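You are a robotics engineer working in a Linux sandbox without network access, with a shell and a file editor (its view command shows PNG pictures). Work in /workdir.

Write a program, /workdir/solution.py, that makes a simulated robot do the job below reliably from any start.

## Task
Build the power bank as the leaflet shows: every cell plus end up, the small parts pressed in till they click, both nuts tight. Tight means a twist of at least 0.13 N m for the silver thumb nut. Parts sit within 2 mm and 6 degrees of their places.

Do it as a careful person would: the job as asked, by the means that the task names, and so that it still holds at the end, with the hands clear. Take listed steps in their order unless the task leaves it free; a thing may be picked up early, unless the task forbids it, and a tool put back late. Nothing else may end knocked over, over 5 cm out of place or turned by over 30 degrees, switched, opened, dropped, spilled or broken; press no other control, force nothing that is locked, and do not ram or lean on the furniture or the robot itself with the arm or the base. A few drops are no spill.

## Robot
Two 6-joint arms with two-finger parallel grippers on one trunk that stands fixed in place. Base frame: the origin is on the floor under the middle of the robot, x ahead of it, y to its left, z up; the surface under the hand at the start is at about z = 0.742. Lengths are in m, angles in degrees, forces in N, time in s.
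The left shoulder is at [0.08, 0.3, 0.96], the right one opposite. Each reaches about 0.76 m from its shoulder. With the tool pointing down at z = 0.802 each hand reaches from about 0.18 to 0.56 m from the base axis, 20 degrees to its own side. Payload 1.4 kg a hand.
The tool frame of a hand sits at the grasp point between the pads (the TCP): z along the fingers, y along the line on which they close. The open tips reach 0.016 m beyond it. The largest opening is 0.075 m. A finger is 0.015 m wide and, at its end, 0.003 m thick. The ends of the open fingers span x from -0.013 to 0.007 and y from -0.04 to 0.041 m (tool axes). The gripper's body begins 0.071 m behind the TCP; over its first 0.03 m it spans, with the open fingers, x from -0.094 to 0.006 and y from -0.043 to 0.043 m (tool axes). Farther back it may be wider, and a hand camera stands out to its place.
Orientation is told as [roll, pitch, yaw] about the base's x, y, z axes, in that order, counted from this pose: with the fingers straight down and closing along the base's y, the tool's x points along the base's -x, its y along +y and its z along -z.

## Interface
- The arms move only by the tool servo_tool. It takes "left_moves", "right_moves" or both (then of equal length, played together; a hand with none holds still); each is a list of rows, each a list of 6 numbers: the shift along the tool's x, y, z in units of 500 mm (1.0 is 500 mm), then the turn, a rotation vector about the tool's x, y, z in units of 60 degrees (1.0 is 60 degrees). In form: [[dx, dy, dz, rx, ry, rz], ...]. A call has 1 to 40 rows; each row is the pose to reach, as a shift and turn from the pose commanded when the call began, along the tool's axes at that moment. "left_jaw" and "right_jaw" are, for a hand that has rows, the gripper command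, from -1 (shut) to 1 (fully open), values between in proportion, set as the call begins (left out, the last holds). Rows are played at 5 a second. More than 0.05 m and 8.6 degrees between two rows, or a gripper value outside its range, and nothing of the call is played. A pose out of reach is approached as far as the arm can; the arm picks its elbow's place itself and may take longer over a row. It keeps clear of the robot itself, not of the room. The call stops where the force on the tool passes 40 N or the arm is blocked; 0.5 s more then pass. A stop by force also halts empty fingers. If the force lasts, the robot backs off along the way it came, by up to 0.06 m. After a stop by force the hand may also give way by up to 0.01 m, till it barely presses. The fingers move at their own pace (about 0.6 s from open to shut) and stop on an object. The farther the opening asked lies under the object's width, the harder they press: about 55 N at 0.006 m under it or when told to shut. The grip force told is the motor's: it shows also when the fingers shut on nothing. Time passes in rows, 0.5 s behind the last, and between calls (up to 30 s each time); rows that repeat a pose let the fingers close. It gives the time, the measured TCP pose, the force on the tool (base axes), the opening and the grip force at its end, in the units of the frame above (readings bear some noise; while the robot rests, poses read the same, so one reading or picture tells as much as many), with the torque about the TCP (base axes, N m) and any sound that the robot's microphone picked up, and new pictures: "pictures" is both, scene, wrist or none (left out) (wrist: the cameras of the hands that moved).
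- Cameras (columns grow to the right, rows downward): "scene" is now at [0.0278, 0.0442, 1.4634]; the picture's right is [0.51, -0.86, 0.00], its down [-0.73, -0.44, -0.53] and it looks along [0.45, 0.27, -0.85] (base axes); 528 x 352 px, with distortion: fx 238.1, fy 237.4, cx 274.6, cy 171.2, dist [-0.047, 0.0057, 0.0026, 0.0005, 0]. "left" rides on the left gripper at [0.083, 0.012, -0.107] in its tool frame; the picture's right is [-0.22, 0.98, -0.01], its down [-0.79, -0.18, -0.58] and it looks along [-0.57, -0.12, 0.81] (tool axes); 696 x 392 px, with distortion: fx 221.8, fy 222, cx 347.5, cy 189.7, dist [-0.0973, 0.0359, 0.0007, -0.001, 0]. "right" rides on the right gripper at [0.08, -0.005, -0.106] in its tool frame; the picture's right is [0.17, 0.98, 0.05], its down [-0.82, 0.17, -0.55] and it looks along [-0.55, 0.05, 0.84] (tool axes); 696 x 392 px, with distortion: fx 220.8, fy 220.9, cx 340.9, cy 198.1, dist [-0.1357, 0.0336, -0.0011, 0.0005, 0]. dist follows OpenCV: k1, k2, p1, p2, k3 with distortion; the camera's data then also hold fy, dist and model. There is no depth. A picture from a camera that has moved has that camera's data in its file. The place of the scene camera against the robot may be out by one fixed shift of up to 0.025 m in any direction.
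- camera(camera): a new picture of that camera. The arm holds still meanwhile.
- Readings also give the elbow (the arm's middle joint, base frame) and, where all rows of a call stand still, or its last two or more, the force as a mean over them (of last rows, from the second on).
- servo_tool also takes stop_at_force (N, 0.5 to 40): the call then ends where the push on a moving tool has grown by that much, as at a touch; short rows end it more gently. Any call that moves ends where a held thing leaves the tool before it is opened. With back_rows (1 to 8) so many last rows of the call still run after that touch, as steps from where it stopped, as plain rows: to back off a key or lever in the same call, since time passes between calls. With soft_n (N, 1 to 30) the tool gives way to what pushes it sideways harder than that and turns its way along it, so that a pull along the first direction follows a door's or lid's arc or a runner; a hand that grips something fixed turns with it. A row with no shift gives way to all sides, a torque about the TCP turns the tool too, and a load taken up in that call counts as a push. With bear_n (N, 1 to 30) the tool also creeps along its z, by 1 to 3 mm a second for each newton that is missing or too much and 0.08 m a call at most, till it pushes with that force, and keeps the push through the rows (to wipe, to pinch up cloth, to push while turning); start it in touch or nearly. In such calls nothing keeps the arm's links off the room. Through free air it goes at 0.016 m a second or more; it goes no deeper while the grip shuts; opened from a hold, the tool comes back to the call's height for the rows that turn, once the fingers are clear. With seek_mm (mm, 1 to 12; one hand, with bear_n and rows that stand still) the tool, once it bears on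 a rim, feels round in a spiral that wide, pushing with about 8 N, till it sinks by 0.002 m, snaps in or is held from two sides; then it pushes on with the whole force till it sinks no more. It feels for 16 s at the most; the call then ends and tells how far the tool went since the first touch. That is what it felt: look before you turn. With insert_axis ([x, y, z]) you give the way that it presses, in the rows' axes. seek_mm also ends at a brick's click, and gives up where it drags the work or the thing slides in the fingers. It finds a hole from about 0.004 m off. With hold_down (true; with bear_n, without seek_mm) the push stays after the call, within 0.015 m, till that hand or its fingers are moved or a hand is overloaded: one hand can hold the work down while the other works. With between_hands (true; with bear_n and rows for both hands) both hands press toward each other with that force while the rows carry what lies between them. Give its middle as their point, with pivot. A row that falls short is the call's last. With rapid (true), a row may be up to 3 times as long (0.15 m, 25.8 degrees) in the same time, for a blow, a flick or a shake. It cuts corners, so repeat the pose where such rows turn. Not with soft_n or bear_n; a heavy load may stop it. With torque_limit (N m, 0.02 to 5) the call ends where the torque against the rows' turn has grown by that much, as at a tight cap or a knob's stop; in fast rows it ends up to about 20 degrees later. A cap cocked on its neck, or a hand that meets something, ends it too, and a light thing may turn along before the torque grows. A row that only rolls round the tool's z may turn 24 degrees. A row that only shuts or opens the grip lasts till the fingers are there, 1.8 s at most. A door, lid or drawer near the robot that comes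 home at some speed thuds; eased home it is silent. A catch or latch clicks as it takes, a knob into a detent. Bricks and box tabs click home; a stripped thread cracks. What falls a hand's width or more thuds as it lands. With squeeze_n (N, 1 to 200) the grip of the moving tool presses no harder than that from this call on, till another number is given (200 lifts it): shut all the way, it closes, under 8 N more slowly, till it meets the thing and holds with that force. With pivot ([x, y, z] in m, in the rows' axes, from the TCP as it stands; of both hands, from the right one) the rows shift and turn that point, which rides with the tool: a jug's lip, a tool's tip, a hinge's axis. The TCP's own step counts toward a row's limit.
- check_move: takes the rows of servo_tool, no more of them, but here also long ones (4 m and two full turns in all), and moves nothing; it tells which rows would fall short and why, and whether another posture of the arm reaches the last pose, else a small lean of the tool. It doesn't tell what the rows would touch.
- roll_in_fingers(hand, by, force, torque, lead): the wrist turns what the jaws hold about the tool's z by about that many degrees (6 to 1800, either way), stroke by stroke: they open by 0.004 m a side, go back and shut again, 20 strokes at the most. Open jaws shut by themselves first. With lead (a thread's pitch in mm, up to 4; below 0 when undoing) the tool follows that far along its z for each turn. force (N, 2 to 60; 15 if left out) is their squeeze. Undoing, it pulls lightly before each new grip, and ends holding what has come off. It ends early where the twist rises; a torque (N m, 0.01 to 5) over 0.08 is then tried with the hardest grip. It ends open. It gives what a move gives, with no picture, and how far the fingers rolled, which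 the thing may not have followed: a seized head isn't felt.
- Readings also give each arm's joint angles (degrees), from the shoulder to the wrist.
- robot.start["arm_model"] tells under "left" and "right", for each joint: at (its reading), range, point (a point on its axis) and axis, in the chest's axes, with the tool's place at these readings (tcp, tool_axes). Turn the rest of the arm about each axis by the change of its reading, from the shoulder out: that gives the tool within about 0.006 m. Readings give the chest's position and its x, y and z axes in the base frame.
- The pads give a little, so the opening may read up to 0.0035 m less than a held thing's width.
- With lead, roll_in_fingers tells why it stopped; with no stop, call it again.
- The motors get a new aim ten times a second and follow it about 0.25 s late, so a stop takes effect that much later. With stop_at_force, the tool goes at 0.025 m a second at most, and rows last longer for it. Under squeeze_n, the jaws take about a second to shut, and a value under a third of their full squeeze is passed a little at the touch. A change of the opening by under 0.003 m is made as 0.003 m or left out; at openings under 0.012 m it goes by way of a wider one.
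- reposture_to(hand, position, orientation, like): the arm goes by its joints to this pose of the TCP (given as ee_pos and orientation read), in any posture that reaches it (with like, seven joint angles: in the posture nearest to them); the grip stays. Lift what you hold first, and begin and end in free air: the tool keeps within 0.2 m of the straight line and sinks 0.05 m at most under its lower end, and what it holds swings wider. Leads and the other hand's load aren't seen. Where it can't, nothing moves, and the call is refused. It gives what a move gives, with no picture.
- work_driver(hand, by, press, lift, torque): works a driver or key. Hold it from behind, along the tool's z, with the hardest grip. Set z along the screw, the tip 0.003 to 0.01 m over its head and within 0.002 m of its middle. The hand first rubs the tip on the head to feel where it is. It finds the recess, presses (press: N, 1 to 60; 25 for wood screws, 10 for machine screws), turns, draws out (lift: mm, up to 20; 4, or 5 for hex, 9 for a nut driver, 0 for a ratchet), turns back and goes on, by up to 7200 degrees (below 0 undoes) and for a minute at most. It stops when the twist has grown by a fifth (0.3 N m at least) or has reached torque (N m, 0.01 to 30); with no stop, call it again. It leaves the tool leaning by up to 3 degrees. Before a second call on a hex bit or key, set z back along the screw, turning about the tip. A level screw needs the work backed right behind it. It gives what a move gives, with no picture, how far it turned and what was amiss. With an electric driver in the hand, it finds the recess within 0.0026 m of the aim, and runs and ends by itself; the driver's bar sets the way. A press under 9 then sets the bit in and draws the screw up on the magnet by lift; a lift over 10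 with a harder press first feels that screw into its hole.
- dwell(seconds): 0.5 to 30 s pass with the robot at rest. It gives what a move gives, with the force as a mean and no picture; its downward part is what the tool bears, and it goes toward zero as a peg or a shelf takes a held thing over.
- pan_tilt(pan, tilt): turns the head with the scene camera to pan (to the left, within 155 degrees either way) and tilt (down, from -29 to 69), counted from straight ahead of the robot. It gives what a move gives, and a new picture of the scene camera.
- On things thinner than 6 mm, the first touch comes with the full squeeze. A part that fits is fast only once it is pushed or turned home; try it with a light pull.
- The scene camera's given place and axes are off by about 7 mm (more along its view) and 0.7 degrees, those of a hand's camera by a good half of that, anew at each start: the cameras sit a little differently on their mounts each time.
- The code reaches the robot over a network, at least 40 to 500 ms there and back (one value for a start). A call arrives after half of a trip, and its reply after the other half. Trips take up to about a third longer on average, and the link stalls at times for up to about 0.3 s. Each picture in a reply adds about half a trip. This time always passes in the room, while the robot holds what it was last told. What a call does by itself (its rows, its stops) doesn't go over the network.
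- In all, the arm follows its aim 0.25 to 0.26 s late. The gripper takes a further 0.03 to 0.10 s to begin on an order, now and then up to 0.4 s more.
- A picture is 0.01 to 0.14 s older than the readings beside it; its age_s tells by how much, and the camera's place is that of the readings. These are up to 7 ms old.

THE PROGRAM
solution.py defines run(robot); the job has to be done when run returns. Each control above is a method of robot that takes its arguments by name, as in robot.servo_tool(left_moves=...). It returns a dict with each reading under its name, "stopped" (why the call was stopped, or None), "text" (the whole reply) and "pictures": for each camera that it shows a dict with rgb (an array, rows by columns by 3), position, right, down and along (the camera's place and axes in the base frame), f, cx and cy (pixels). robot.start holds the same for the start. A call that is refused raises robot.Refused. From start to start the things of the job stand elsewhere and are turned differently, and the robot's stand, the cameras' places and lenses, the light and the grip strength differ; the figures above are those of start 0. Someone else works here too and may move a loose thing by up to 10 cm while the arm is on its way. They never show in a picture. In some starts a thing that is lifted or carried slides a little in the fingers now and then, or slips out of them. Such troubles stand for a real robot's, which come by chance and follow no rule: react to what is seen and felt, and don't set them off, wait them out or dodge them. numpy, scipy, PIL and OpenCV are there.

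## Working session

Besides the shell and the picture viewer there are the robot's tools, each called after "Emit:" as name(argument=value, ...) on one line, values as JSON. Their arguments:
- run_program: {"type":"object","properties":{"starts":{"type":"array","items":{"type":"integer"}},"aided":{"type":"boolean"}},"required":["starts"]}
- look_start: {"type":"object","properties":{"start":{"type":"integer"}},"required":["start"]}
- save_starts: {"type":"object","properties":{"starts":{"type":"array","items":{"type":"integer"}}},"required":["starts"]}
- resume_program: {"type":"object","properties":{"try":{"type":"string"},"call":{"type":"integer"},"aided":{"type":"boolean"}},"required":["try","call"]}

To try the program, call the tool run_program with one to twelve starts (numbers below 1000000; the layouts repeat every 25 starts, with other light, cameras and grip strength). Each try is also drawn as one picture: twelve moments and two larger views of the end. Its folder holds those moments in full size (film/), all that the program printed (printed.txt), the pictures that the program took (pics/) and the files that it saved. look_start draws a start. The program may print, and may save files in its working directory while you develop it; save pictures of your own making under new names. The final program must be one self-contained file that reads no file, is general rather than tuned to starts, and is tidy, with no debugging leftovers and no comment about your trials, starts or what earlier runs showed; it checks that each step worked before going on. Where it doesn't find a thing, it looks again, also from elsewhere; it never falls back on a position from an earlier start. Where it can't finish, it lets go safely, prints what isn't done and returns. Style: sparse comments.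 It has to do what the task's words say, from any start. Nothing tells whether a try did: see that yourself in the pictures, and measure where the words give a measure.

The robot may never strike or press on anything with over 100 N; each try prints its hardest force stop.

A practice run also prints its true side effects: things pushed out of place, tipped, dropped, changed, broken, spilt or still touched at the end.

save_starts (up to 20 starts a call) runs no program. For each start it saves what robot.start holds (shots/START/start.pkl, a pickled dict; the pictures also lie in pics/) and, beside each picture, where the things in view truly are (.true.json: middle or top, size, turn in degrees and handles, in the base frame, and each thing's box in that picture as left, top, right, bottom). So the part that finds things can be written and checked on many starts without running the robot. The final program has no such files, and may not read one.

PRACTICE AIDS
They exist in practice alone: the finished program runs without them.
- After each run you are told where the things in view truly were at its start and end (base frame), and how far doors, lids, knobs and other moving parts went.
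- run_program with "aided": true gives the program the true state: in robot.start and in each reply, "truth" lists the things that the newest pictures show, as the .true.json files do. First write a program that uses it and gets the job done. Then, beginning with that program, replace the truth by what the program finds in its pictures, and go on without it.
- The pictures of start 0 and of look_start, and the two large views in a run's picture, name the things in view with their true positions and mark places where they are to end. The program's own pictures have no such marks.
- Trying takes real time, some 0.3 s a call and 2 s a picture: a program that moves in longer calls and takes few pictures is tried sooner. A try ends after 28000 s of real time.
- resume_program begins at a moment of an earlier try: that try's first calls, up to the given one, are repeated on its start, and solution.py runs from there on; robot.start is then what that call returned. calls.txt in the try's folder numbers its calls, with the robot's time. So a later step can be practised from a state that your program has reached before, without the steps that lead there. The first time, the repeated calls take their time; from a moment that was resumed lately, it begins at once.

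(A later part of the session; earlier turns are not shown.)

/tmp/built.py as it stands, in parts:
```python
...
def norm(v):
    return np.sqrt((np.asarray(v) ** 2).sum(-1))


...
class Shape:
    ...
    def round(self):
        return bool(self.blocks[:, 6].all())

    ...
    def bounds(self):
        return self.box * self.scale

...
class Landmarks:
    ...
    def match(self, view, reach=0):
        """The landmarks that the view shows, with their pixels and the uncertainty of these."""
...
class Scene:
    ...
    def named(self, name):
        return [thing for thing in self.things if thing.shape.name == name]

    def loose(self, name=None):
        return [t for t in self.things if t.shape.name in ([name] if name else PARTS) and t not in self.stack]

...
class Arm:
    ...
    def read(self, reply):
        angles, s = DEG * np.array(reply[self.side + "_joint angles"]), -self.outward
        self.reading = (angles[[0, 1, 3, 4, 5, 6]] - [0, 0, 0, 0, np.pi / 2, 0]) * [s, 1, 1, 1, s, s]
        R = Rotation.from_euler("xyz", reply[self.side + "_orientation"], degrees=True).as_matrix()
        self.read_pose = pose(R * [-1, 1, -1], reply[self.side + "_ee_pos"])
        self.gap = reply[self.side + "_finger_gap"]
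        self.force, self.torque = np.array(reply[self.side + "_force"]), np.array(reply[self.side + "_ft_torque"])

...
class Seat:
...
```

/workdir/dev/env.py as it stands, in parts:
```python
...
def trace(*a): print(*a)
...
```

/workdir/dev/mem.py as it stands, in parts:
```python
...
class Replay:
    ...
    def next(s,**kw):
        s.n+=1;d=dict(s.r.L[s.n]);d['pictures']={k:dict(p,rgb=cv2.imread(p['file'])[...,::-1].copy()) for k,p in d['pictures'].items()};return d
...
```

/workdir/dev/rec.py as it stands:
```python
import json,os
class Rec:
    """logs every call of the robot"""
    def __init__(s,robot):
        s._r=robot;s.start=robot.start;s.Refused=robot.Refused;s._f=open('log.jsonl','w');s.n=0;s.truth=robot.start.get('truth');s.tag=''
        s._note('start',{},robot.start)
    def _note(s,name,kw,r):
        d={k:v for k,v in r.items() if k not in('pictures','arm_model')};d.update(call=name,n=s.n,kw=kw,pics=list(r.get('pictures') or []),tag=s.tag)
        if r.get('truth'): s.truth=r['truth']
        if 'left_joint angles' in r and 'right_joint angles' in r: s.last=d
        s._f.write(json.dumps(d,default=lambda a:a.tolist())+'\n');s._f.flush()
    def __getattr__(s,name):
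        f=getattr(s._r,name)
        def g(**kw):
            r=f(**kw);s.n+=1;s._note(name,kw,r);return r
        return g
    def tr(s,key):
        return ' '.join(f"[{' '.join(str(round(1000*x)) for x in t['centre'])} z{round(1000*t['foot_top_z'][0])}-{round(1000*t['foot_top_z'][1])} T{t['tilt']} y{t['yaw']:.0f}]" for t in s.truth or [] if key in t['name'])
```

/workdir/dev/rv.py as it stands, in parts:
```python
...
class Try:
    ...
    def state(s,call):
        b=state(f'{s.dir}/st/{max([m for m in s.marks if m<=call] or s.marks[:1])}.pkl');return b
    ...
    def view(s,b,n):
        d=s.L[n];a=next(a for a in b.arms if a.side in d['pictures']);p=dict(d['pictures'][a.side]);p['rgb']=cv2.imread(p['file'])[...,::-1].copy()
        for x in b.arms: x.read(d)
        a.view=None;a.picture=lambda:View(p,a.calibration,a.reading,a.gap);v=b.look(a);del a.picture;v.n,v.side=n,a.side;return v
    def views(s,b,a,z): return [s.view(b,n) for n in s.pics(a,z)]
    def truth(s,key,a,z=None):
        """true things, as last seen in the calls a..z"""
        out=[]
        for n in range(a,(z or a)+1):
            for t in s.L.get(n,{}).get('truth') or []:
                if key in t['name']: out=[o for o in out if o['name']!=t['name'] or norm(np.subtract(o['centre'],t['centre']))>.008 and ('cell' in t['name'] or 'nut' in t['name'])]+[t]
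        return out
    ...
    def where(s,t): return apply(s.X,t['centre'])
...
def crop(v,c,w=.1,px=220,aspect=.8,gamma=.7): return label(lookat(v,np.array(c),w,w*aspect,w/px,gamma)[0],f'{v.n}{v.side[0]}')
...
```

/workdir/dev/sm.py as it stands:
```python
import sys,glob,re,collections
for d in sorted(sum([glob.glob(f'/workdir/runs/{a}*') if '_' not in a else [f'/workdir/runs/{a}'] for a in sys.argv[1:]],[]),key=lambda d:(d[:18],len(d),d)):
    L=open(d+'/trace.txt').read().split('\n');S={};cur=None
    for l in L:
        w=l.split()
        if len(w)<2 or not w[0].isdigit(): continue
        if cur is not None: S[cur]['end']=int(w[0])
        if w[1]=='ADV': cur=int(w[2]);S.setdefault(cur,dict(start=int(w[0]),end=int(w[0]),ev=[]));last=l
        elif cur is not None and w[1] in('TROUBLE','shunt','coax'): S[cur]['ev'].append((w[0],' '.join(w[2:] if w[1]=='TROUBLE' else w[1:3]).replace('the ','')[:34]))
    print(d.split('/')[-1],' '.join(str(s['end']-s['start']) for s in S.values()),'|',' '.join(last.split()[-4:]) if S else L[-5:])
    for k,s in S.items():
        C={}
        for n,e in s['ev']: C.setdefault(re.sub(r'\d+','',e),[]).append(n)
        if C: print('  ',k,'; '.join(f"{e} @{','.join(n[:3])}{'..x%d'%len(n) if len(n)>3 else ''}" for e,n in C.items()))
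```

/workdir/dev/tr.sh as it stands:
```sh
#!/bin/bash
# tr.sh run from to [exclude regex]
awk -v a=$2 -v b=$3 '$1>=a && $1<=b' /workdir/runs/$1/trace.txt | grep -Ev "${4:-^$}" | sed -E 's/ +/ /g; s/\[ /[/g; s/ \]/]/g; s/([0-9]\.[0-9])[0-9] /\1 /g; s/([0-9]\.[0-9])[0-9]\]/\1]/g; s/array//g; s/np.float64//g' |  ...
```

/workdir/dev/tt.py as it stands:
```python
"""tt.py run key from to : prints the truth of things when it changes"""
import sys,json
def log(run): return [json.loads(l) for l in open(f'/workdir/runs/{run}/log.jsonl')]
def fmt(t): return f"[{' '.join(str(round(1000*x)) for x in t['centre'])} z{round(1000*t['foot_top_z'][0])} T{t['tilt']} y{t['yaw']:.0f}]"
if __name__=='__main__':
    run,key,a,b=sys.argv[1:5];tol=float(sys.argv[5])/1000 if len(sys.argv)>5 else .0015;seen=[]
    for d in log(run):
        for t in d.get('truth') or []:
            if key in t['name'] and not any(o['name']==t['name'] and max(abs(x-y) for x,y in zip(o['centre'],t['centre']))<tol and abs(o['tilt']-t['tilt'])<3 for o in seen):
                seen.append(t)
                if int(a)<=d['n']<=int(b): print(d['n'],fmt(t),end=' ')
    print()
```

```bash
cd /workdir; python dev/sm.py 049 | cut -c1-260
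```

```text
049_start200 56 38 38 44 33 33 50 85 34 38 35 169 46 28 91 311 | t 3575 cpu 273
   7 left arm fell short @371
   11 coax port @529,548,585..x4; stopped in row  (left hand): forc @541; port block was not what it seemed @567,606; shunt port @638
   15 shunt nut @863,889,1092..x5; hand does not get to nut @889,941,965..x5; nut was not caught well @902,1073,1131..x4; stopped in row  (right hand): for @1000; nut has moved @1004; nut was not what it seemed @1012,1031
049_start204 56 51 57 58 56 37 75 56 32 38 1147 | t 4458 cpu 183
   10 lamp chip has moved @1240; there is no room to set lamp chip  @1706,1706,1706..x4
049_start205 67 45 39 37 61 67 46 70 99 56 126 34 71 44 242 261 449 | t 5408 cpu 305
   7 green cell has moved @411
   8 shunt charge @477; coax contact @500; shunt contact @522
   9 charge board has moved @581
   16 coax button @1410,1435,1472..x6; button was not what it seemed @1456,1487,1527..x4; button was not caught well @1662; shunt button @1679,1704
049_start206 89 57 31 51 50 53 77 41 82 79 37 42 126 107 169 266 | t 3716 cpu 316
   8 coax contact @494; shunt contact @517
   9 shunt charge @576,599; hand does not get to charge board @599; right arm fell short @615
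   12 sleeve was not caught well @745,775
   13 shunt top @860; top plate has moved @895
   14 hand does not get to nut @1034
   15 coax nut @1136; shunt nut @1161; nut is no longer where it was @1163; hand does not get to nut @1200; nut has moved @1203; shunt button @1210,1237,1259..x4; shunt dome @1280,1321,1341..x5
049_start209 67 68 44 60 76 97 57 48 54 88 277 31 82 108 382 347 46 | t 5236 cpu 231
   1 right arm fell short @140,143,149..x6
   9 right arm fell short @628
   12 shunt sleeve @1012
   13 shunt top @1094,1116; hand does not get to top plate @1116
   14 nut was not caught well @1213
   15 shunt nut @1584,1596,1608; nut has moved @1588,1600
   16 shunt button @1931,1953
049_start212 76 45 45 53 108 62 65 94 53 78 362 36 67 121 493 220 2 | t 5609 cpu 194
   9 charge board has moved @648
   12 sleeve is no longer where it was @1124
   13 shunt top @1189,1209,1229; hand does not get to top plate @1209,1229; top plate has moved @1266
049_start216 65 52 101 48 73 61 38 62 71 371 702 | t 4148 cpu 287
   2 pink cell slipped out of fingers @178; pink cell has moved @203
   4 green cell has moved @316
   5 green cell has moved @387
   7 green cell has moved @486
   8 contact plate slipped out of finge @560
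   9 hand does not get to charge board @783,809,882..x4; charge board was not caught well @838
   10 lamp chip has moved @991,1619,1631..x4; lamp chip is not to be seen in its @1188; lamp chip was not what it seemed @1206,1686; there is no room to set lamp chip  @1423,1560; lamp chip is no longer where it wa @1596; shunt lamp @1617,1628,1640..x4
049_start218 102 38 35 61 40 43 58 37 60 36 56 40 64 32 125 82 59 72 | t 2808 cpu 158
   8 shunt contact @459
   10 hand does not get to lamp chip @575
   17 dome is no longer where it was @1016
049_start219 63 39 37 48 36 39 29 41 81 142 39 292 | t 2474 cpu 224
   8 hand does not get to contact plate @397,424
   9 charge board was not caught well @475; hand does not get to charge board @511,537; shunt charge @511,537
   11 shunt port @639,649,675..x13; port block has moved @642,808,845; hand does not get to port block @675,701,727..x8; port block is no longer where it w @880; port block was not caught well @927
049_start221 56 42 54 32 61 291 44 44 39 36 55 37 54 90 94 108 70 90 | t 3424 cpu 172
   5 green cell has moved @474
   10 hand does not get to lamp chip @763
   13 hand does not get to top plate @913,929
049_start223 88 46 77 67 61 96 61 43 170 205 302 46 74 274 135 588 3 | t 6774 cpu 386
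   8 hand does not get to contact plate @607; contact plate was not caught well @642,682; shunt contact @662
   9 shunt charge @754; hand does not get to charge board @805,831,848..x5
   10 hand does not get to lamp chip @1195
   13 coax top @1381,1533; shunt top @1401; hand does not get to top plate @1456,1490,1525..x4; left arm fell short @1611
   15 coax nut @1790; hand does not get to nut @1872
049_start224 56 37 41 80 39 49 42 54 29 32 27 48 48 75 423 233 53 52 | t 4065 cpu 203
   3 pink cell slipped out of fingers @190; left arm fell short @208
   5 green cell has moved @302
   13 shunt top @627; hand does not get to top plate @663
   14 nut slipped out of fingers @911
```

```bash
cd /workdir; for s in 218 221 224 219 223 216 200 212; do grep -B9 "does not get" runs/049_start$s/trace.txt | sed -E 's/ +/ /g; s/\[ /[/g; s/ \]/]/g; s/([0-9]\.[0-9])[0-9]/\1/g' | awk -v s=$s '/^--/{next} /TROUBLE/{ if (++n<=2) print s, o, $NF; o=""; next} /miss|trim/{ $1=""; o=o $0}' | sed 's/miss/M/g; s/trim/T/g' | cut -c1-330; done
```

```text
218  M [-1.7 -1.1 -1.9] 2.0 6 M [0.6 0.3 0.8] 0.9 5 T [0.4 0.2 1.4 0.0] 5 T [0.6 -0.3 3.9 0.1] 5 T [-0.7 0.4 3.8 0.2] 5 T [-1.4 1.4 0.4 0.1] 5 T [0.7 -0.0 8.8 0.0] 5 chip
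221  M [-3.5 -0.4 -3.8] 1.0 63 M [1.6 0.3 2.8] 1.2 67 T [1.1 0.2 4.8 0.1] 67 T [-0.3 -0.7 7.8 0.3] 69 T [-2. 0.9 3.2 0.1] 67 T [-3.6 1.7 -2.5 0.2] 64 T [-1.6 0.2 4.2 0.2] 67 chip
221  M [-0.7 -1.1 -6.2] 3.4 6 M [1.6 0.0 7.9] 4.7 12 M [2.3 -0.4 4.2] 2.3 10 M [1.8 1.0 1.7] 0.5 8 T [1.2 0.6 2.9 -0.0] 8 T [-0.6 0.1 -10.1 -0.4] 6 T [0.2 2.4 -11.4 -0.4] 5 T [3.8 4.0 2.4 -0.2] 8 T [3.1 1.7 6.5 -0.1] 10 plate
224  M [-2.8 -0.6 -4.0] 2.4 127 M [0.0 -1.3 2.3] 1.4 137 M [0.5 1.6 2.2] 2.0 127 M [0.9 -0.3 1.5] 0.8 131 T [0.6 -0.2 2.6 -0.0] 131 T [-0.1 -0.0 6.0 0.0] 137 T [-1.1 0.5 6.3 0.1] 133 T [-2.1 2.4 3.9 -0.0] 132 plate
219  M [-1.6 -2.0 -3.0] 2.6 32 M [1.8 -1.4 1.9] 0.9 33 T [1.2 -0.9 3.2 -0.1] 33 T [-0.5 0.6 3.4 -0.0] 36 T [-1.9 1.7 -0.8 0.] 34 T [-0.0 0.7 4.6 -0.1] 37 T [0.9 1.2 10.4 -0.2] 38 plate
219  M [-1.0 -0.0 -1.4] 1.0 34 M [2.6 0.0 5.7] 4.2 37 M [0.3 -1.1 1.5] 0.8 34 T [0.2 -0.7 2.5 -0.0] 34 T [1.5 -0.0 8.3 -0.2] 37 T [-3.0 2.9 -6.3 0.1] 32 T [-0.7 0.4 -4.7 0.0] 32 T [0.7 -0.9 -2.7 -0.0] 31 plate
223  M [-2.7 -3.4 -2.5] 1.4 68 M [0.7 0.0 7.3] 4.4 85 M [-1.6 -0.3 4.2] 3.2 88 M [-1.1 -0.4 -2.2] 1.1 78 T [-0.7 -0.2 -3.6 0.0] 78 T [0.9 -0.9 4.9 -0.0] 85 T [0.1 0.3 -3.5 -0.1] 80 T [0.9 0.1 2.4 -0.1] 83 T [0.8 0.8 -3.8 -0.1] 77 plate
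223  M [0.3 -0.8 3.3] 5.3 0 M [-0.7 -1.8 3.0] 4.5 0 M [1.5 -0.3 4.2] 6.9 0 M [-0.1 -2.0 2.9] 4.5 0 T [-0.1 -1.3 4.9 0.0] 0 T [-0.4 -1.5 4.2 -0.1] 0 T [-0.3 -1.5 4.7 -0.1] 0 T [-0.2 -1.3 5.9 0.0] 0 T [-0.2 -1.3 5.2 -0.1] 0 board
216  M [2.2 0.0 3.9] 6.6 6 M [1.9 -0.2 4.2] 7.0 6 M [2.8 0.2 3.6] 6.2 6 M [2.7 0.1 3.8] 6.3 7 T [1.8 0.0 6.3 0.1] 7 T [1.9 0.1 6.2 0.1] 6 T [1.5 0.1 6.0 0.1] 6 T [1.4 0. 6.3 0.0] 6 T [1.3 -0. 6.4 0.0] 6 board
216  M [-0.7 -0.1 3.9] 5.9 7 M [-2.4 -0.3 4.5] 6.7 7 M [-0.5 -0.1 3.7] 5.7 7 M [-0.4 -0.0 3.6] 5.5 6 T [-0.2 -0.0 6.1 -0.1] 6 T [-0.2 -0.1 6.2 -0.0] 6 T [-0.4 0.5 6.5 -0.] 6 T [0.0 0.0 6.3 -0.0] 6 T [0.1 0.5 6.4 -0.0] 7 board
200  M [1.7 -0.7 3.0] 3.9 7 M [1.3 -0.7 3.0] 4.1 6 M [1.3 -0.5 2.6] 3.4 7 M [1.5 -0.5 2.3] 3.1 6 T [1.0 -0.3 3.9 -0.0] 6 T [1.0 -0.4 4.1 -0.0] 6 T [0.8 -0.2 4.7 -0.0] 6 T [0.5 -0.1 4.0 0.] 6 T [-0.3 0.4 4.5 0.0] 6 nut
200  M [7.3 -2.1 7.5] 1.1 9 M [7.8 0.7 7.9] 1.6 8 M [7.6 1.6 8.0] 2.0 10 M [9.1 1.4 8.0] 1.2 10 T [6.0 0.9 13.4 -0.4] 10 T [5.6 0.6 13.8 -0.3] 9 T [5.0 1.1 13.7 -0.2] 9 T [3.3 0.7 14.1 0.0] 9 T [2.6 0.2 14.2 0.0] 10 nut
212  M [-0.2 -2.5 3.5] 1.0 74 M [-0.5 1.2 -4.3] 1.7 66 M [1.9 -0.2 3.2] 1.2 73 T [1.2 -0.1 5.3 -0.1] 73 T [-2.5 1.1 -6.3 0.2] 65 T [-1.0 0.4 -5.8 0.1] 65 T [3.0 -1.6 12.7 -0.1] 80 T [-1.6 0.9 -6.8 0.1] 65 plate
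212  M [0.8 -1.0 -0.9] 1.1 66 M [2.2 0.9 7.3] 3.8 83 M [1.8 -0.6 -0.5] 1.0 67 T [1.2 -0.4 -0.8 -0.0] 67 T [-1.3 -0.3 -4.6 0.2] 63 T [0.0 -1.0 -4.6 0.0] 67 T [0.6 -1.1 -3.3 -0.0] 66 T [0.5 -2.0 -2.1 0.1] 66 plate
```

```bash
cd /workdir; cat > dev/ch.py <<'E'
"""true offsets at each depth/driven line of a step: ch.py step key run..."""
from rv import *
import re
step,key=int(sys.argv[1]),sys.argv[2]
for run in sys.argv[3:]:
    t=Try(run);L=open(t.dir+'/trace.txt').read().split('\n')
    a=int(next(l for l in L if f'ADV {step} ' in l).split()[0]);z=int(next(l for l in L if f'ADV {step+1} ' in l or 'END' in l).split()[0])
    b=t.state(a+1);R=b.scene.holder.T[:3,:3];st=STEPS[step];sc=b.scene.holder.shape.scale
    base=t.truth(st.base,a-10,a)[0];mid=lambda n:np.add(*b.scene.shapes[n].bounds())[2]/2
    end=np.array(base['centre'])+R@(sc*np.array([*st.at,st.z]))+UP*(mid(st.name)-mid(st.base));o=[]
    for l in L:
        if re.match(r'\d+ +(depth|driven)',l) and a<int(l.split()[0])<=z:
            n=int(l.split()[0]);c=[x for x in t.truth(key,n-1,n) if norm(x['centre']-end)<.03];w=re.sub(r'[\[\]]',' ',l).split()
            d=(np.subtract(c[0]['centre'],end)@R/MM).round(0).astype(int) if c else '???'
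            o.append(f"{n}{w[-1][:2] if w[1]=='depth' else 'DR'}({' '.join(str(round(float(x),1)) for x in w[2:5])}|{d[0]} {d[1]} {d[2]} T{c and c[0]['tilt']})")
    print(run,len(o),*o[:int(os.environ.get('N',14))],'..',o[-1])
E
python dev/ch.py 10 chip 049.204 049.216 049.212 049.209 049.223 049.205 049.218 049.221
```

```text
049.204 69 591No(-0.9 0.4 1.4|1 0 3 T4) 609st(3.7 -3.9 0.1|-4 2 1 T1) 628se(1.1 -1.8 0.1|-1 1 1 T5) 642DR(5.6 4.4 6.4|-4 2 1 T7) 665No(0.2 1.1 3.1|1 5 1 T0) 686st(2.4 -4.8 3.2|-1 10 1 T1) 698se(1.9 -1.4 0.3|0 3 1 T2) 711DR(5.7 4.1 5.4|-2 5 2 T4) 728No(0.4 0.1 2.0|3 4 2 T3) 750st(1.8 -1.7 0.1|3 5 2 T2) 763DR(6.4 2.1 4.2|0 7 1 T2) 797No(-0.3 0.0 0.4|4 3 2 T2) 810DR(4.3 1.6 4.8|1 5 1 T1) 822st(1.3 -1.9 -0.0|2 4 1 T4) .. 1703No(0.4 -1.4 -4.7|0 19 14 T16)
049.216 31 1046No(-0.9 0.3 -2.2|-11 -2 2 T1) 1059DR(2.9 -2.8 3.4|-11 -1 2 T9) 1079st(2.6 -0.5 1.7|-4 0 2 T1) 1105se(0.2 0.1 -2.1|-12 -3 4 T15) 1117DR(5.9 -7.2 22.8|-12 -3 4 T15) 1134No(-0.4 -0.4 -0.4|-13 -2 3 T5) 1146DR(3.7 -1.9 6.1|-13 -1 2 T5) 1169st(-0.0 -0.8 -2.4|-13 -1 3 T11) 1181DR(0.5 -2.3 3.3|-13 -1 3 T11) 1256No(0.5 0.5 0.3|-2 -2 3 T2) 1269DR(1.5 3.3 8.4|-2 1 3 T3) 1283st(-0.1 0.8 1.4|-2 0 3 T2) 1296DR(1.9 2.6 3.1|-2 1 3 T1) 1319se(-0.8 1.9 2.1|-3 4 3 T9) .. 1582DR(14.7 -9.5 27.2|-5 15 8 T5)
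049.212 21 746No(-0.5 0.1 -0.8|0 0 2 T2) 757DR(2.8 0.7 2.2|0 0 2 T1) 775st(-2.3 0.0 -0.9|0 0 2 T1) 786DR(1.2 0.8 2.5|0 1 2 T1) 807se(-2.0 -1.0 -0.3|0 2 2 T4) 818DR(1.1 1.3 6.5|0 1 2 T4) 837No(-0.1 -0.3 -0.0|0 0 2 T1) 850DR(5.2 5.8 1.7|-2 4 6 T1) 873st(-0.8 0.8 -0.5|1 0 2 T1) 884DR(2.0 1.5 1.6|0 0 2 T0) 900se(-6.0 -4.8 0.6|-5 3 3 T11) 914No(-1.4 -0.2 0.0|0 -1 2 T3) 934st(-2.1 0.0 -0.5|0 1 2 T2) 945DR(3.3 5.2 3.0|-1 2 5 T3) .. 1079No(-0.1 0.3 -0.8|0 -1 1 T0)
049.209 16 733No(-1.4 0.2 1.2|0 -2 4 T2) 749st(1.0 2.1 -1.1|-3 -5 2 T2) 760DR(1.7 1.0 3.0|-3 -4 2 T8) 781se(-0.9 -1.5 -0.7|0 0 2 T7) 792DR(3.5 1.9 12.0|0 0 3 T6) 805No(0.6 0.1 0.2|-1 -3 3 T5) 818DR(1.1 1.3 5.9|-1 -2 3 T4) 833st(-1.1 -0.6 0.2|-1 -2 3 T2) 846DR(1.4 0.3 5.5|-1 -1 2 T1) 858se(2.0 -3.4 0.6|-2 1 3 T10) 874No(-0.7 -0.5 0.7|-1 -1 4 T1) 887DR(1.5 2.1 1.5|0 0 3 T1) 902st(-0.3 0.0 1.4|-1 -1 4 T2) 915DR(1.6 1.5 2.0|0 0 2 T1) .. 973st(-1.0 -0.6 -0.4|-1 -2 3 T1)
049.223 14 985No(0.3 -0.3 -0.8|1 -1 2 T4) 998DR(3.4 6.1 5.1|-2 -3 6 T5) 1017st(-0.2 -1.7 -0.1|-1 0 2 T0) 1029DR(3.7 6.4 2.7|-4 -1 7 T1) 1046se(-1.0 -3.8 -0.2|-2 2 2 T5) 1058No(0.4 -1.1 -0.0|-2 -1 2 T1) 1079st(0.2 -1.5 0.0|-1 1 2 T0) 1094DR(2.7 8.6 1.3|-5 1 9 T1) 1118se(4.0 -7.1 -0.1|-6 7 2 T7) 1137No(1.6 -1.7 0.4|-4 3 2 T1) 1156st(0.1 -1.4 0.2|-2 1 2 T1) 1170DR(2.1 7.9 1.1|-3 3 9 T1) 1237DR(2.1 2.9 2.8|-3 3 2 T2) 1251st(0.0 -1.6 0.7|0 1 2 T2) .. 1251st(0.0 -1.6 0.7|0 1 2 T2)
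049.205 6 660No(0.5 -2.0 -0.5|-1 2 2 T1) 680st(-0.9 -0.6 -0.8|0 0 3 T1) 692DR(2.2 4.3 1.5|-2 0 5 T0) 709se(-1.1 -3.7 -0.9|0 4 2 T6) 718No(-0.2 -1.2 -0.7|0 0 2 T0) 748No(0.0 -0.0 -0.4|1 0 2 T1) .. 748No(0.0 -0.0 -0.4|1 0 2 T1)
049.218 1 603No(-0.1 -0.1 -1.4|1 -1 1 T2) .. 603No(-0.1 -0.1 -1.4|1 -1 1 T2)
049.221 1 791No(0.3 0.1 -0.4|0 0 2 T3) .. 791No(0.3 0.1 -0.4|0 0 2 T3)
```

```bash
cd /workdir; W=140 dev/tr.sh 049_start216 985 1060 "lies|found|ADV|press (8|15|21|27)" | head -40;  W=140 dev/tr.sh 049_start204 560 690 "lies|found|ADV|press (8|15|21|27)|trim|miss" | head -30; dev/r <<'E'
ims=[]
t=Try('049.216');b=t.state(1010);c=Seat(STEPS[10],b.scene).at()[:3,3];print(b.scene.named('charge board')[0].middle/MM,[t.where(x)/MM for x in t.truth('charge',1040,1046)])
ims+=[crop(v,c,.09,270) for v in t.views(b,1020,1059)[-5:]]
t=Try('049.204');b=t.state(575);c=Seat(STEPS[10],b.scene).at()[:3,3]
ims+=[crop(t.view(b,n),c,.09,270) for n in (591,609,642,665,686)]
out(ims)
E
```

```text
987 inspect charge board [0.3 0.5 -0.5 -0.5 -1.2 0.8] [38, 35, 29] 0.3 0
987 plan lamp chip [349.2 -339.7 734.6] right 2.0 20
991 seen [10.1 -5.3 0.3] 0.4 0.3 77
991 TROUBLE the lamp chip has moved 
999 review lamp chip [361.9 -346.3 728.9] 1 0.75
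999 plan lamp chip [361.9 -346.3 728.9] right 2.5 15
1002 seen [-0.5 0.3 0.1] 0.6 0.9 28
1004 miss [-8.7 -0.8 2.5] 5.2 26
1006 miss [-8.4 -0.9 2.2] 4.5 28
1008 miss [-8.0 -0.9 2.0] 4.1 28
1010 miss [-7.7 -0.8 1.9] 3.9 30
1012 miss [-7.1 -0.9 1.5] 3.4 27
1014 miss [-6.6 -0.9 1.4] 3.0 29
1014 trim [-4.4 -0.6 2.3 0.1] 29
1016 trim [-4.1 -0.6 1.9 0.1] 28
1018 trim [-3.3 -0.1 3.7 0.1] 28
1020 trim [-2.9 -0.0 3.6 0.1] 30
1022 trim [-2.5 -0.0 3.3 0.0] 27
1024 seen [0.5 -0.3 0.2] 0.1 0.4 28
1026 gap 15.9 17.0
1027 gauge [-0.5 -0.3 -0.6 -0.3 0.1 -0.2] [9] 0.4 None
1032 gauge [-0.4 0.3 -2.7 0.6 -0.4 -0.4] [13, 11] 0.5 (([-0. , 0.26, 0.7]), 0.65, [61, 73], (0.26))
1034 miss [2.8 2.2 -5.2] 2.1 74
1036 miss [0.2 0.4 -5.0] 2.0 81
1038 miss [-1.2 -1.1 -5.5] 2.2 79
1040 miss [-1.9 -0.0 -5.5] 2.2 76
1042 miss [-2.7 -1.5 -5.4] 2.2 79
1044 miss [-0.4 -0.5 -0.5] 0.2 83
1044 trim [-0.3 -0.4 -0.4 -0.4] 83
1046 depth [-0.9 0.3 -2.2 0.2 0.4 0.2] [-7.1 -3.8 -0.7] None
1051 press 33 [-1.4 -1.4 32.5] 
1059 gauge [-2.4 -0.7 -3.2 -0.3 2.0 0.4] [17, 14] 0.4 (([0.27, -0.15, -0.3]), 0.69, [45, 46], (0.29))
1059 driven 2.9 -2.8 3.4
561 inspect charge board [-0.3 0.1 0.3 1.1 0.7 0.2] [42, 40, 32] 0.4 0
561 plan lamp chip [441.6 -405.2 758.5] right 1.3 20
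563 seen [0.0 0.1 0.0] 0.6 0.9 246
567 seen [-0.1 -0. 0.0] 0.6 0.9 199
569 gap 17.3 18.2
570 gauge [0.2 -0.3 -0.0 -0.4 -0.1 -0.3] [64] 0.8 None
577 gauge [0.2 0.5 -0.1 6.1 0.0 -0.0] [57, 47] 0.6 (([-0.49, 0.33, -0.3]), 0.59, [44, 59], (0.24))
591 depth [-0.8 0.3 1.4 -0.3 0.5 -0.1] [-2.2 -2. 0.6] None
594 gauge [0.3 -0.3 -0.1 2.0 -0.2 0.6] [56, 47] 0.7 (([-0.23, -0.07, 1.0]), 0.36, [44, 56], (0.24))
609 depth [3.6 -3.9 0.0 -0.4 -0.8 0.1] [1.6 0.4 0.9] stir
615 gauge [0.3 -0.1 0.5 -2.3 0.4 -0.3] [46, 39] 0.7 (([-0.07, -0.09, 0.4]), 0.37, [45, 63], (0.29))
628 depth [1.0 -1.7 0.0 -3.1 -3.6 0.9] [-0.9 -0.4 1.5] seek
635 press 33 [-1.3 0.2 30.8] 
642 gauge [0.4 4.7 4.3 1.1 -1.2 -0.7] [45, 47] 0.5 (([1.2 , 0.52, 0.0]), 0.49, [40, 53], (0.26))
642 driven 5.6 4.4 6.4
645 gauge [-0.0 0.7 0.3 0.5 0.6 0.4] [34, 30] 0.5 (([-0.3 , 0.21, 0.2]), 0.47, [41, 56], (0.26))
665 depth [0.1 1.1 3.0 -0.4 0.4 0.0] [-4.1 -1.4 3.5] None
671 gauge [0.1 -0.7 -0.1 -0.7 -0.3 -0.2] [34, 28] 0.5 (([1.18, 0.96, -0.2]), 0.51, [41, 53], (0.31))
686 depth [2.4 -4.7 3.1 -0.7 -0.8 -0.0] [-1.1 0.2 2.5] stir
689 gauge [0.2 -4.6 -2.6 -2.5 0.4 -0.0] [38, 33] 0.6 (([0.36, 0.27, 1.8]), 0.47, [41, 50], (0.31))
[489.02 -69.07 801.57] [array([489.19, -67.8 , 799.32])]
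```

View /workdir/v/a.png

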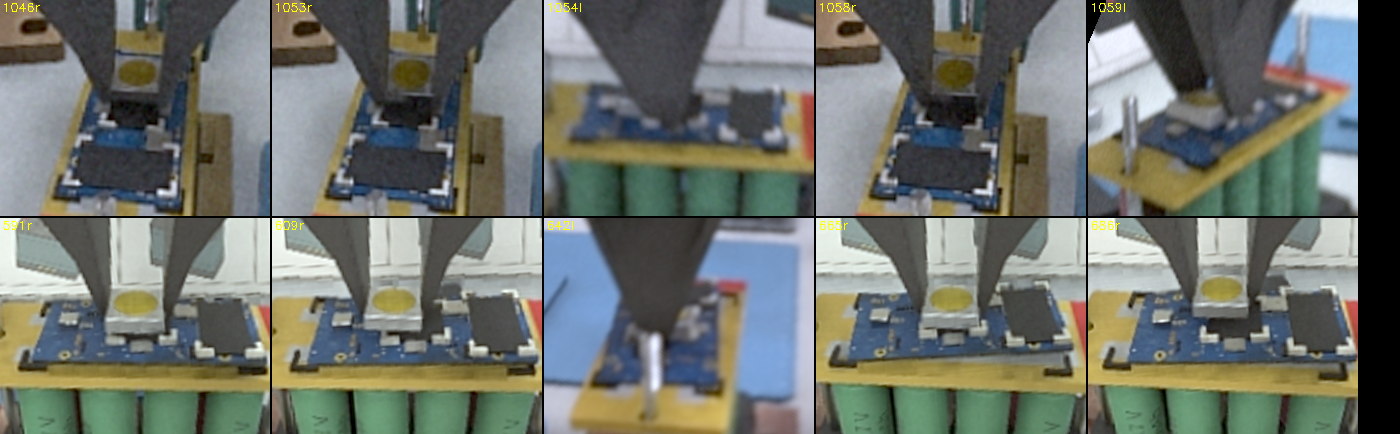

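```bash
cd /workdir; W=140 dev/tr.sh 049_start204 535 561 "lies|found|ADV|trim|miss"; python dev/tt.py 049_start204 charge 535 610 0.9; grep -n "def compare" -A22 dev/env.py dev/rec.py | cut -d- -f3- | head -30; dev/r <<'E' 2>&1 | cut -c1-200
for d in sorted(glob.glob('/workdir/runs/04[89]_start*')):
    t=Try(os.path.basename(d));b=t.state(0);s=b.scene;tr=t.truth('',0,t.marks[0]);A=[];B=[]
    for x in s.loose():
        c=[y for y in tr if x.shape.name.split()[-1] in y['name']]
        if c:
            y=min(c,key=lambda y:norm(t.where(y)-x.middle))
            if norm(t.where(y)-x.middle)<.025 and x.upright: A.append(x.middle);B.append(t.where(y))
    A,B=np.array(A),np.array(B);a,c=A-A.mean(0),B-B.mean(0);k=(a[:,:2]*c[:,:2]).sum()/(c[:,:2]**2).sum()
    top=[y for y in tr if 'sleeve' in y['name']][0]
    print(d[-12:],len(A),'scale %.4f'%k,'res',np.percentile(norm(a-k*c)/MM,(50,85,100)).round(1),'size %.4f'%(s.holder.shape.scale*116/max(top['size'])),len(s.landmarks.points),[np.abs(x.calibration.values[24:]/MM).max().round() for x in b.arms])
E
```

```text
540 depth [0.5 -0.9 -0.2 -0.1 -0.4 0.1] [0.1 0.2 1.4] None
543 gauge [-0.9 -0.0 -0.7 -0.5 0.4 0.2] [41, 34] 0.7 (([0.46, -0.9 , 0.2]), 0.89, [323, 217], (0.21))
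550 depth [-0.8 0.4 -0.9 -0.1 0.0 -0.0] [-0.6 0.4 1.6] stir
551 press 8 [2.2 0.8 9.] 
552 press 15 [2.7 0.8 15.5] 
553 press 21 [-2.9 -0.9 18.8] 
554 press 27 [-3.6 -1.7 25.3] 
555 press 33 [1.2 1.5 32.4] snap
561 inspect charge board [-0.3 0.1 0.3 1.1 0.7 0.2] [42, 40, 32] 0.4 0
561 plan lamp chip [441.6 -405.2 758.5] right 1.3 20
535 [505 -98 838 z834 T1 y-105] 537 [506 -99 839 z835 T1 y-105] 539 [504 -100 836 z832 T1 y-105] 541 [504 -100 843 z840 T1 y-105] 544 [506 -100 841 z837 T1 y-105] 548 [506 -100 836 z832 T0 y-104] 549 [505 -99 836 z832 T0 y-104] 551 [505 -99 835 z832 T0 y-104] 555 [504 -99 834 z831 T0 y-104] 556 [506 -99 838 z835 T0 y-104] 590 [503 -102 836 z832 T1 y-105] 592 [502 -102 836 z832 T1 y-105] 597 [503 -103 836 z832 T1 y-105] 599 [503 -103 835 z831 T2 y-105] 606 [504 -103 835 z831 T2 y-105] 607 [505 -102 835 z831 T2 y-104] 608 [505 -103 835 z831 T2 y-104] 
dev/env.py:89:def compare(sc,truth):
    """rigidly aligns truth to the found things; prints misses"""
    A=[(NAMES[t['name']],np.array(t['centre']),t) for t in truth if t['name'] in NAMES];X=np.eye(4)
    for tol in(0.05,0.02,0.008,0.005):
        P=[]
        for n,c,t in A:
            m=min(sc.named(n),key=lambda a:norm(a.middle-apply(X,c)),default=None);P.append((c,m.middle if m else c+1,m))
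        a,b=np.array([p[0] for p in P]),np.array([p[1] for p in P]);k=norm(apply(X,a)-b)<tol
        R=Rotation.align_vectors(b[k]-b[k].mean(0),a[k]-a[k].mean(0))[0].as_matrix();X=pose(R,b[k].mean(0)-R@a[k].mean(0))
    e=(b-apply(X,a))/MM;z0=min(t['foot_top_z'][0] for t in truth);sz=[t['size'][0] for t in truth if t['name']=='black top plate']
    bad=[(n,np.round(d).tolist()) for (n,c,t),d in zip(A,e) if norm(d)>3.5]+[(n,'yaw') for (n,c,t),p in zip(A,P) if p[2] and n in('top plate','contact plate','charge board') and abs(wrap(heading(p[2].T)-t['yaw']*DEG))>0.1]
    print('  tilt',X[:2,2]/DEG,'level %.1f'%((sc.level-apply(X,[*sc.holder.T[:2,3],z0])[2])/MM),'size %.1f'%(116*sc.holder.shape.scale/MM),sz,'rms',e[k].std(0),'BAD',bad,'missing',[n for n,c in {'rack':1,**PARTS}.items() if len(sc.named(n))<c])
    return X
def save(b,name):
    r=b.robot;b.calls=r.n
    for o in [b]+b.arms: o.robot=None
    pickle.dump(b,open(name+'.pkl','wb'));print('SAVED',name,'call',r.n)
    for o in [b]+b.arms: o.robot=r
def restore(f,robot=None,cls=None):
    b=pickle.load(open(f'/workdir/runs/{f}.pkl','rb'))
    for o in [b]+b.arms: o.robot=robot
    if robot: robot.n=getattr(b,'calls',164)
    for n,s in make_shapes().items():
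048_start200 16 scale 0.9968 res [0.5 0.8 1. ] size 0.9888 1054 [np.float64(0.0), np.float64(0.0)]
048_start204 16 scale 1.0014 res [0.6 0.7 0.8] size 0.9947 1336 [np.float64(0.0), np.float64(0.0)]
048_start205 17 scale 1.0021 res [0.6 0.8 1.2] size 0.9965 1069 [np.float64(0.0), np.float64(0.0)]
048_start206 15 scale 0.9955 res [0.5 0.8 0.8] size 0.9883 1048 [np.float64(0.0), np.float64(0.0)]
048_start209 16 scale 1.0042 res [0.6 1.  1.3] size 0.9990 1119 [np.float64(0.0), np.float64(0.0)]
048_start211 16 scale 1.0029 res [0.6 0.9 1. ] size 1.0001 988 [np.float64(0.0), np.float64(0.0)]
048_start213 16 scale 1.0057 res [0.6 0.8 1.3] size 1.0013 1350 [np.float64(0.0), np.float64(0.0)]
048_start214 16 scale 1.0041 res [0.6 0.7 0.9] size 0.9979 1308 [np.float64(0.0), np.float64(0.0)]
048_start217 15 scale 1.0026 res [0.7 0.8 0.9] size 0.9915 1009 [np.float64(0.0), np.float64(0.0)]
048_start219 16 scale 1.0017 res [0.6 1.  1.6] size 0.9938 1231 [np.float64(0.0), np.float64(0.0)]
048_start222 15 scale 1.0063 res [0.8 1.  1.6] size 0.9993 1342 [np.float64(0.0), np.float64(0.0)]
048_start223 17 scale 1.0062 res [0.7 0.9 1. ] size 0.9970 1225 [np.float64(0.0), np.float64(0.0)]
049_start200 15 scale 0.9967 res [0.6 0.8 1. ] size 0.9886 1120 [np.float64(2.0), np.float64(3.0)]
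049_start204 16 scale 0.9987 res [0.6 0.7 0.9] size 0.9922 1315 [np.float64(4.0), np.float64(8.0)]
049_start205 17 scale 1.0022 res [0.4 0.8 0.9] size 0.9965 1089 [np.float64(2.0), np.float64(4.0)]
049_start206 17 scale 0.9939 res [0.5 0.7 0.9] size 0.9860 1073 [np.float64(3.0), np.float64(4.0)]
049_start209 16 scale 0.9995 res [0.7 0.8 1. ] size 0.9938 1176 [np.float64(4.0), np.float64(18.0)]
049_start212 16 scale 1.0068 res [0.6 0.8 0.9] size 0.9998 1205 [np.float64(4.0), np.float64(3.0)]
049_start216 16 scale 1.0119 res [0.5 0.9 1.1] size 1.0045 994 [np.float64(7.0), np.float64(5.0)]
049_start218 16 scale 0.9978 res [0.5 0.8 1.3] size 0.9912 1145 [np.float64(1.0), np.float64(4.0)]
049_start219 15 scale 1.0002 res [0.5 0.7 1.4] size 0.9937 1207 [np.float64(2.0), np.float64(3.0)]
049_start221 16 scale 0.9981 res [0.4 0.7 1. ] size 0.9889 1018 [np.float64(2.0), np.float64(3.0)]
049_start223 17 scale 1.0074 res [0.6 0.8 1. ] size 0.9977 1233 [np.float64(3.0), np.float64(3.0)]
049_start224 16 scale 1.0006 res [0.5 0.7 0.8] size 0.9902 1574 [np.float64(3.0), np.float64(3.0)]
```

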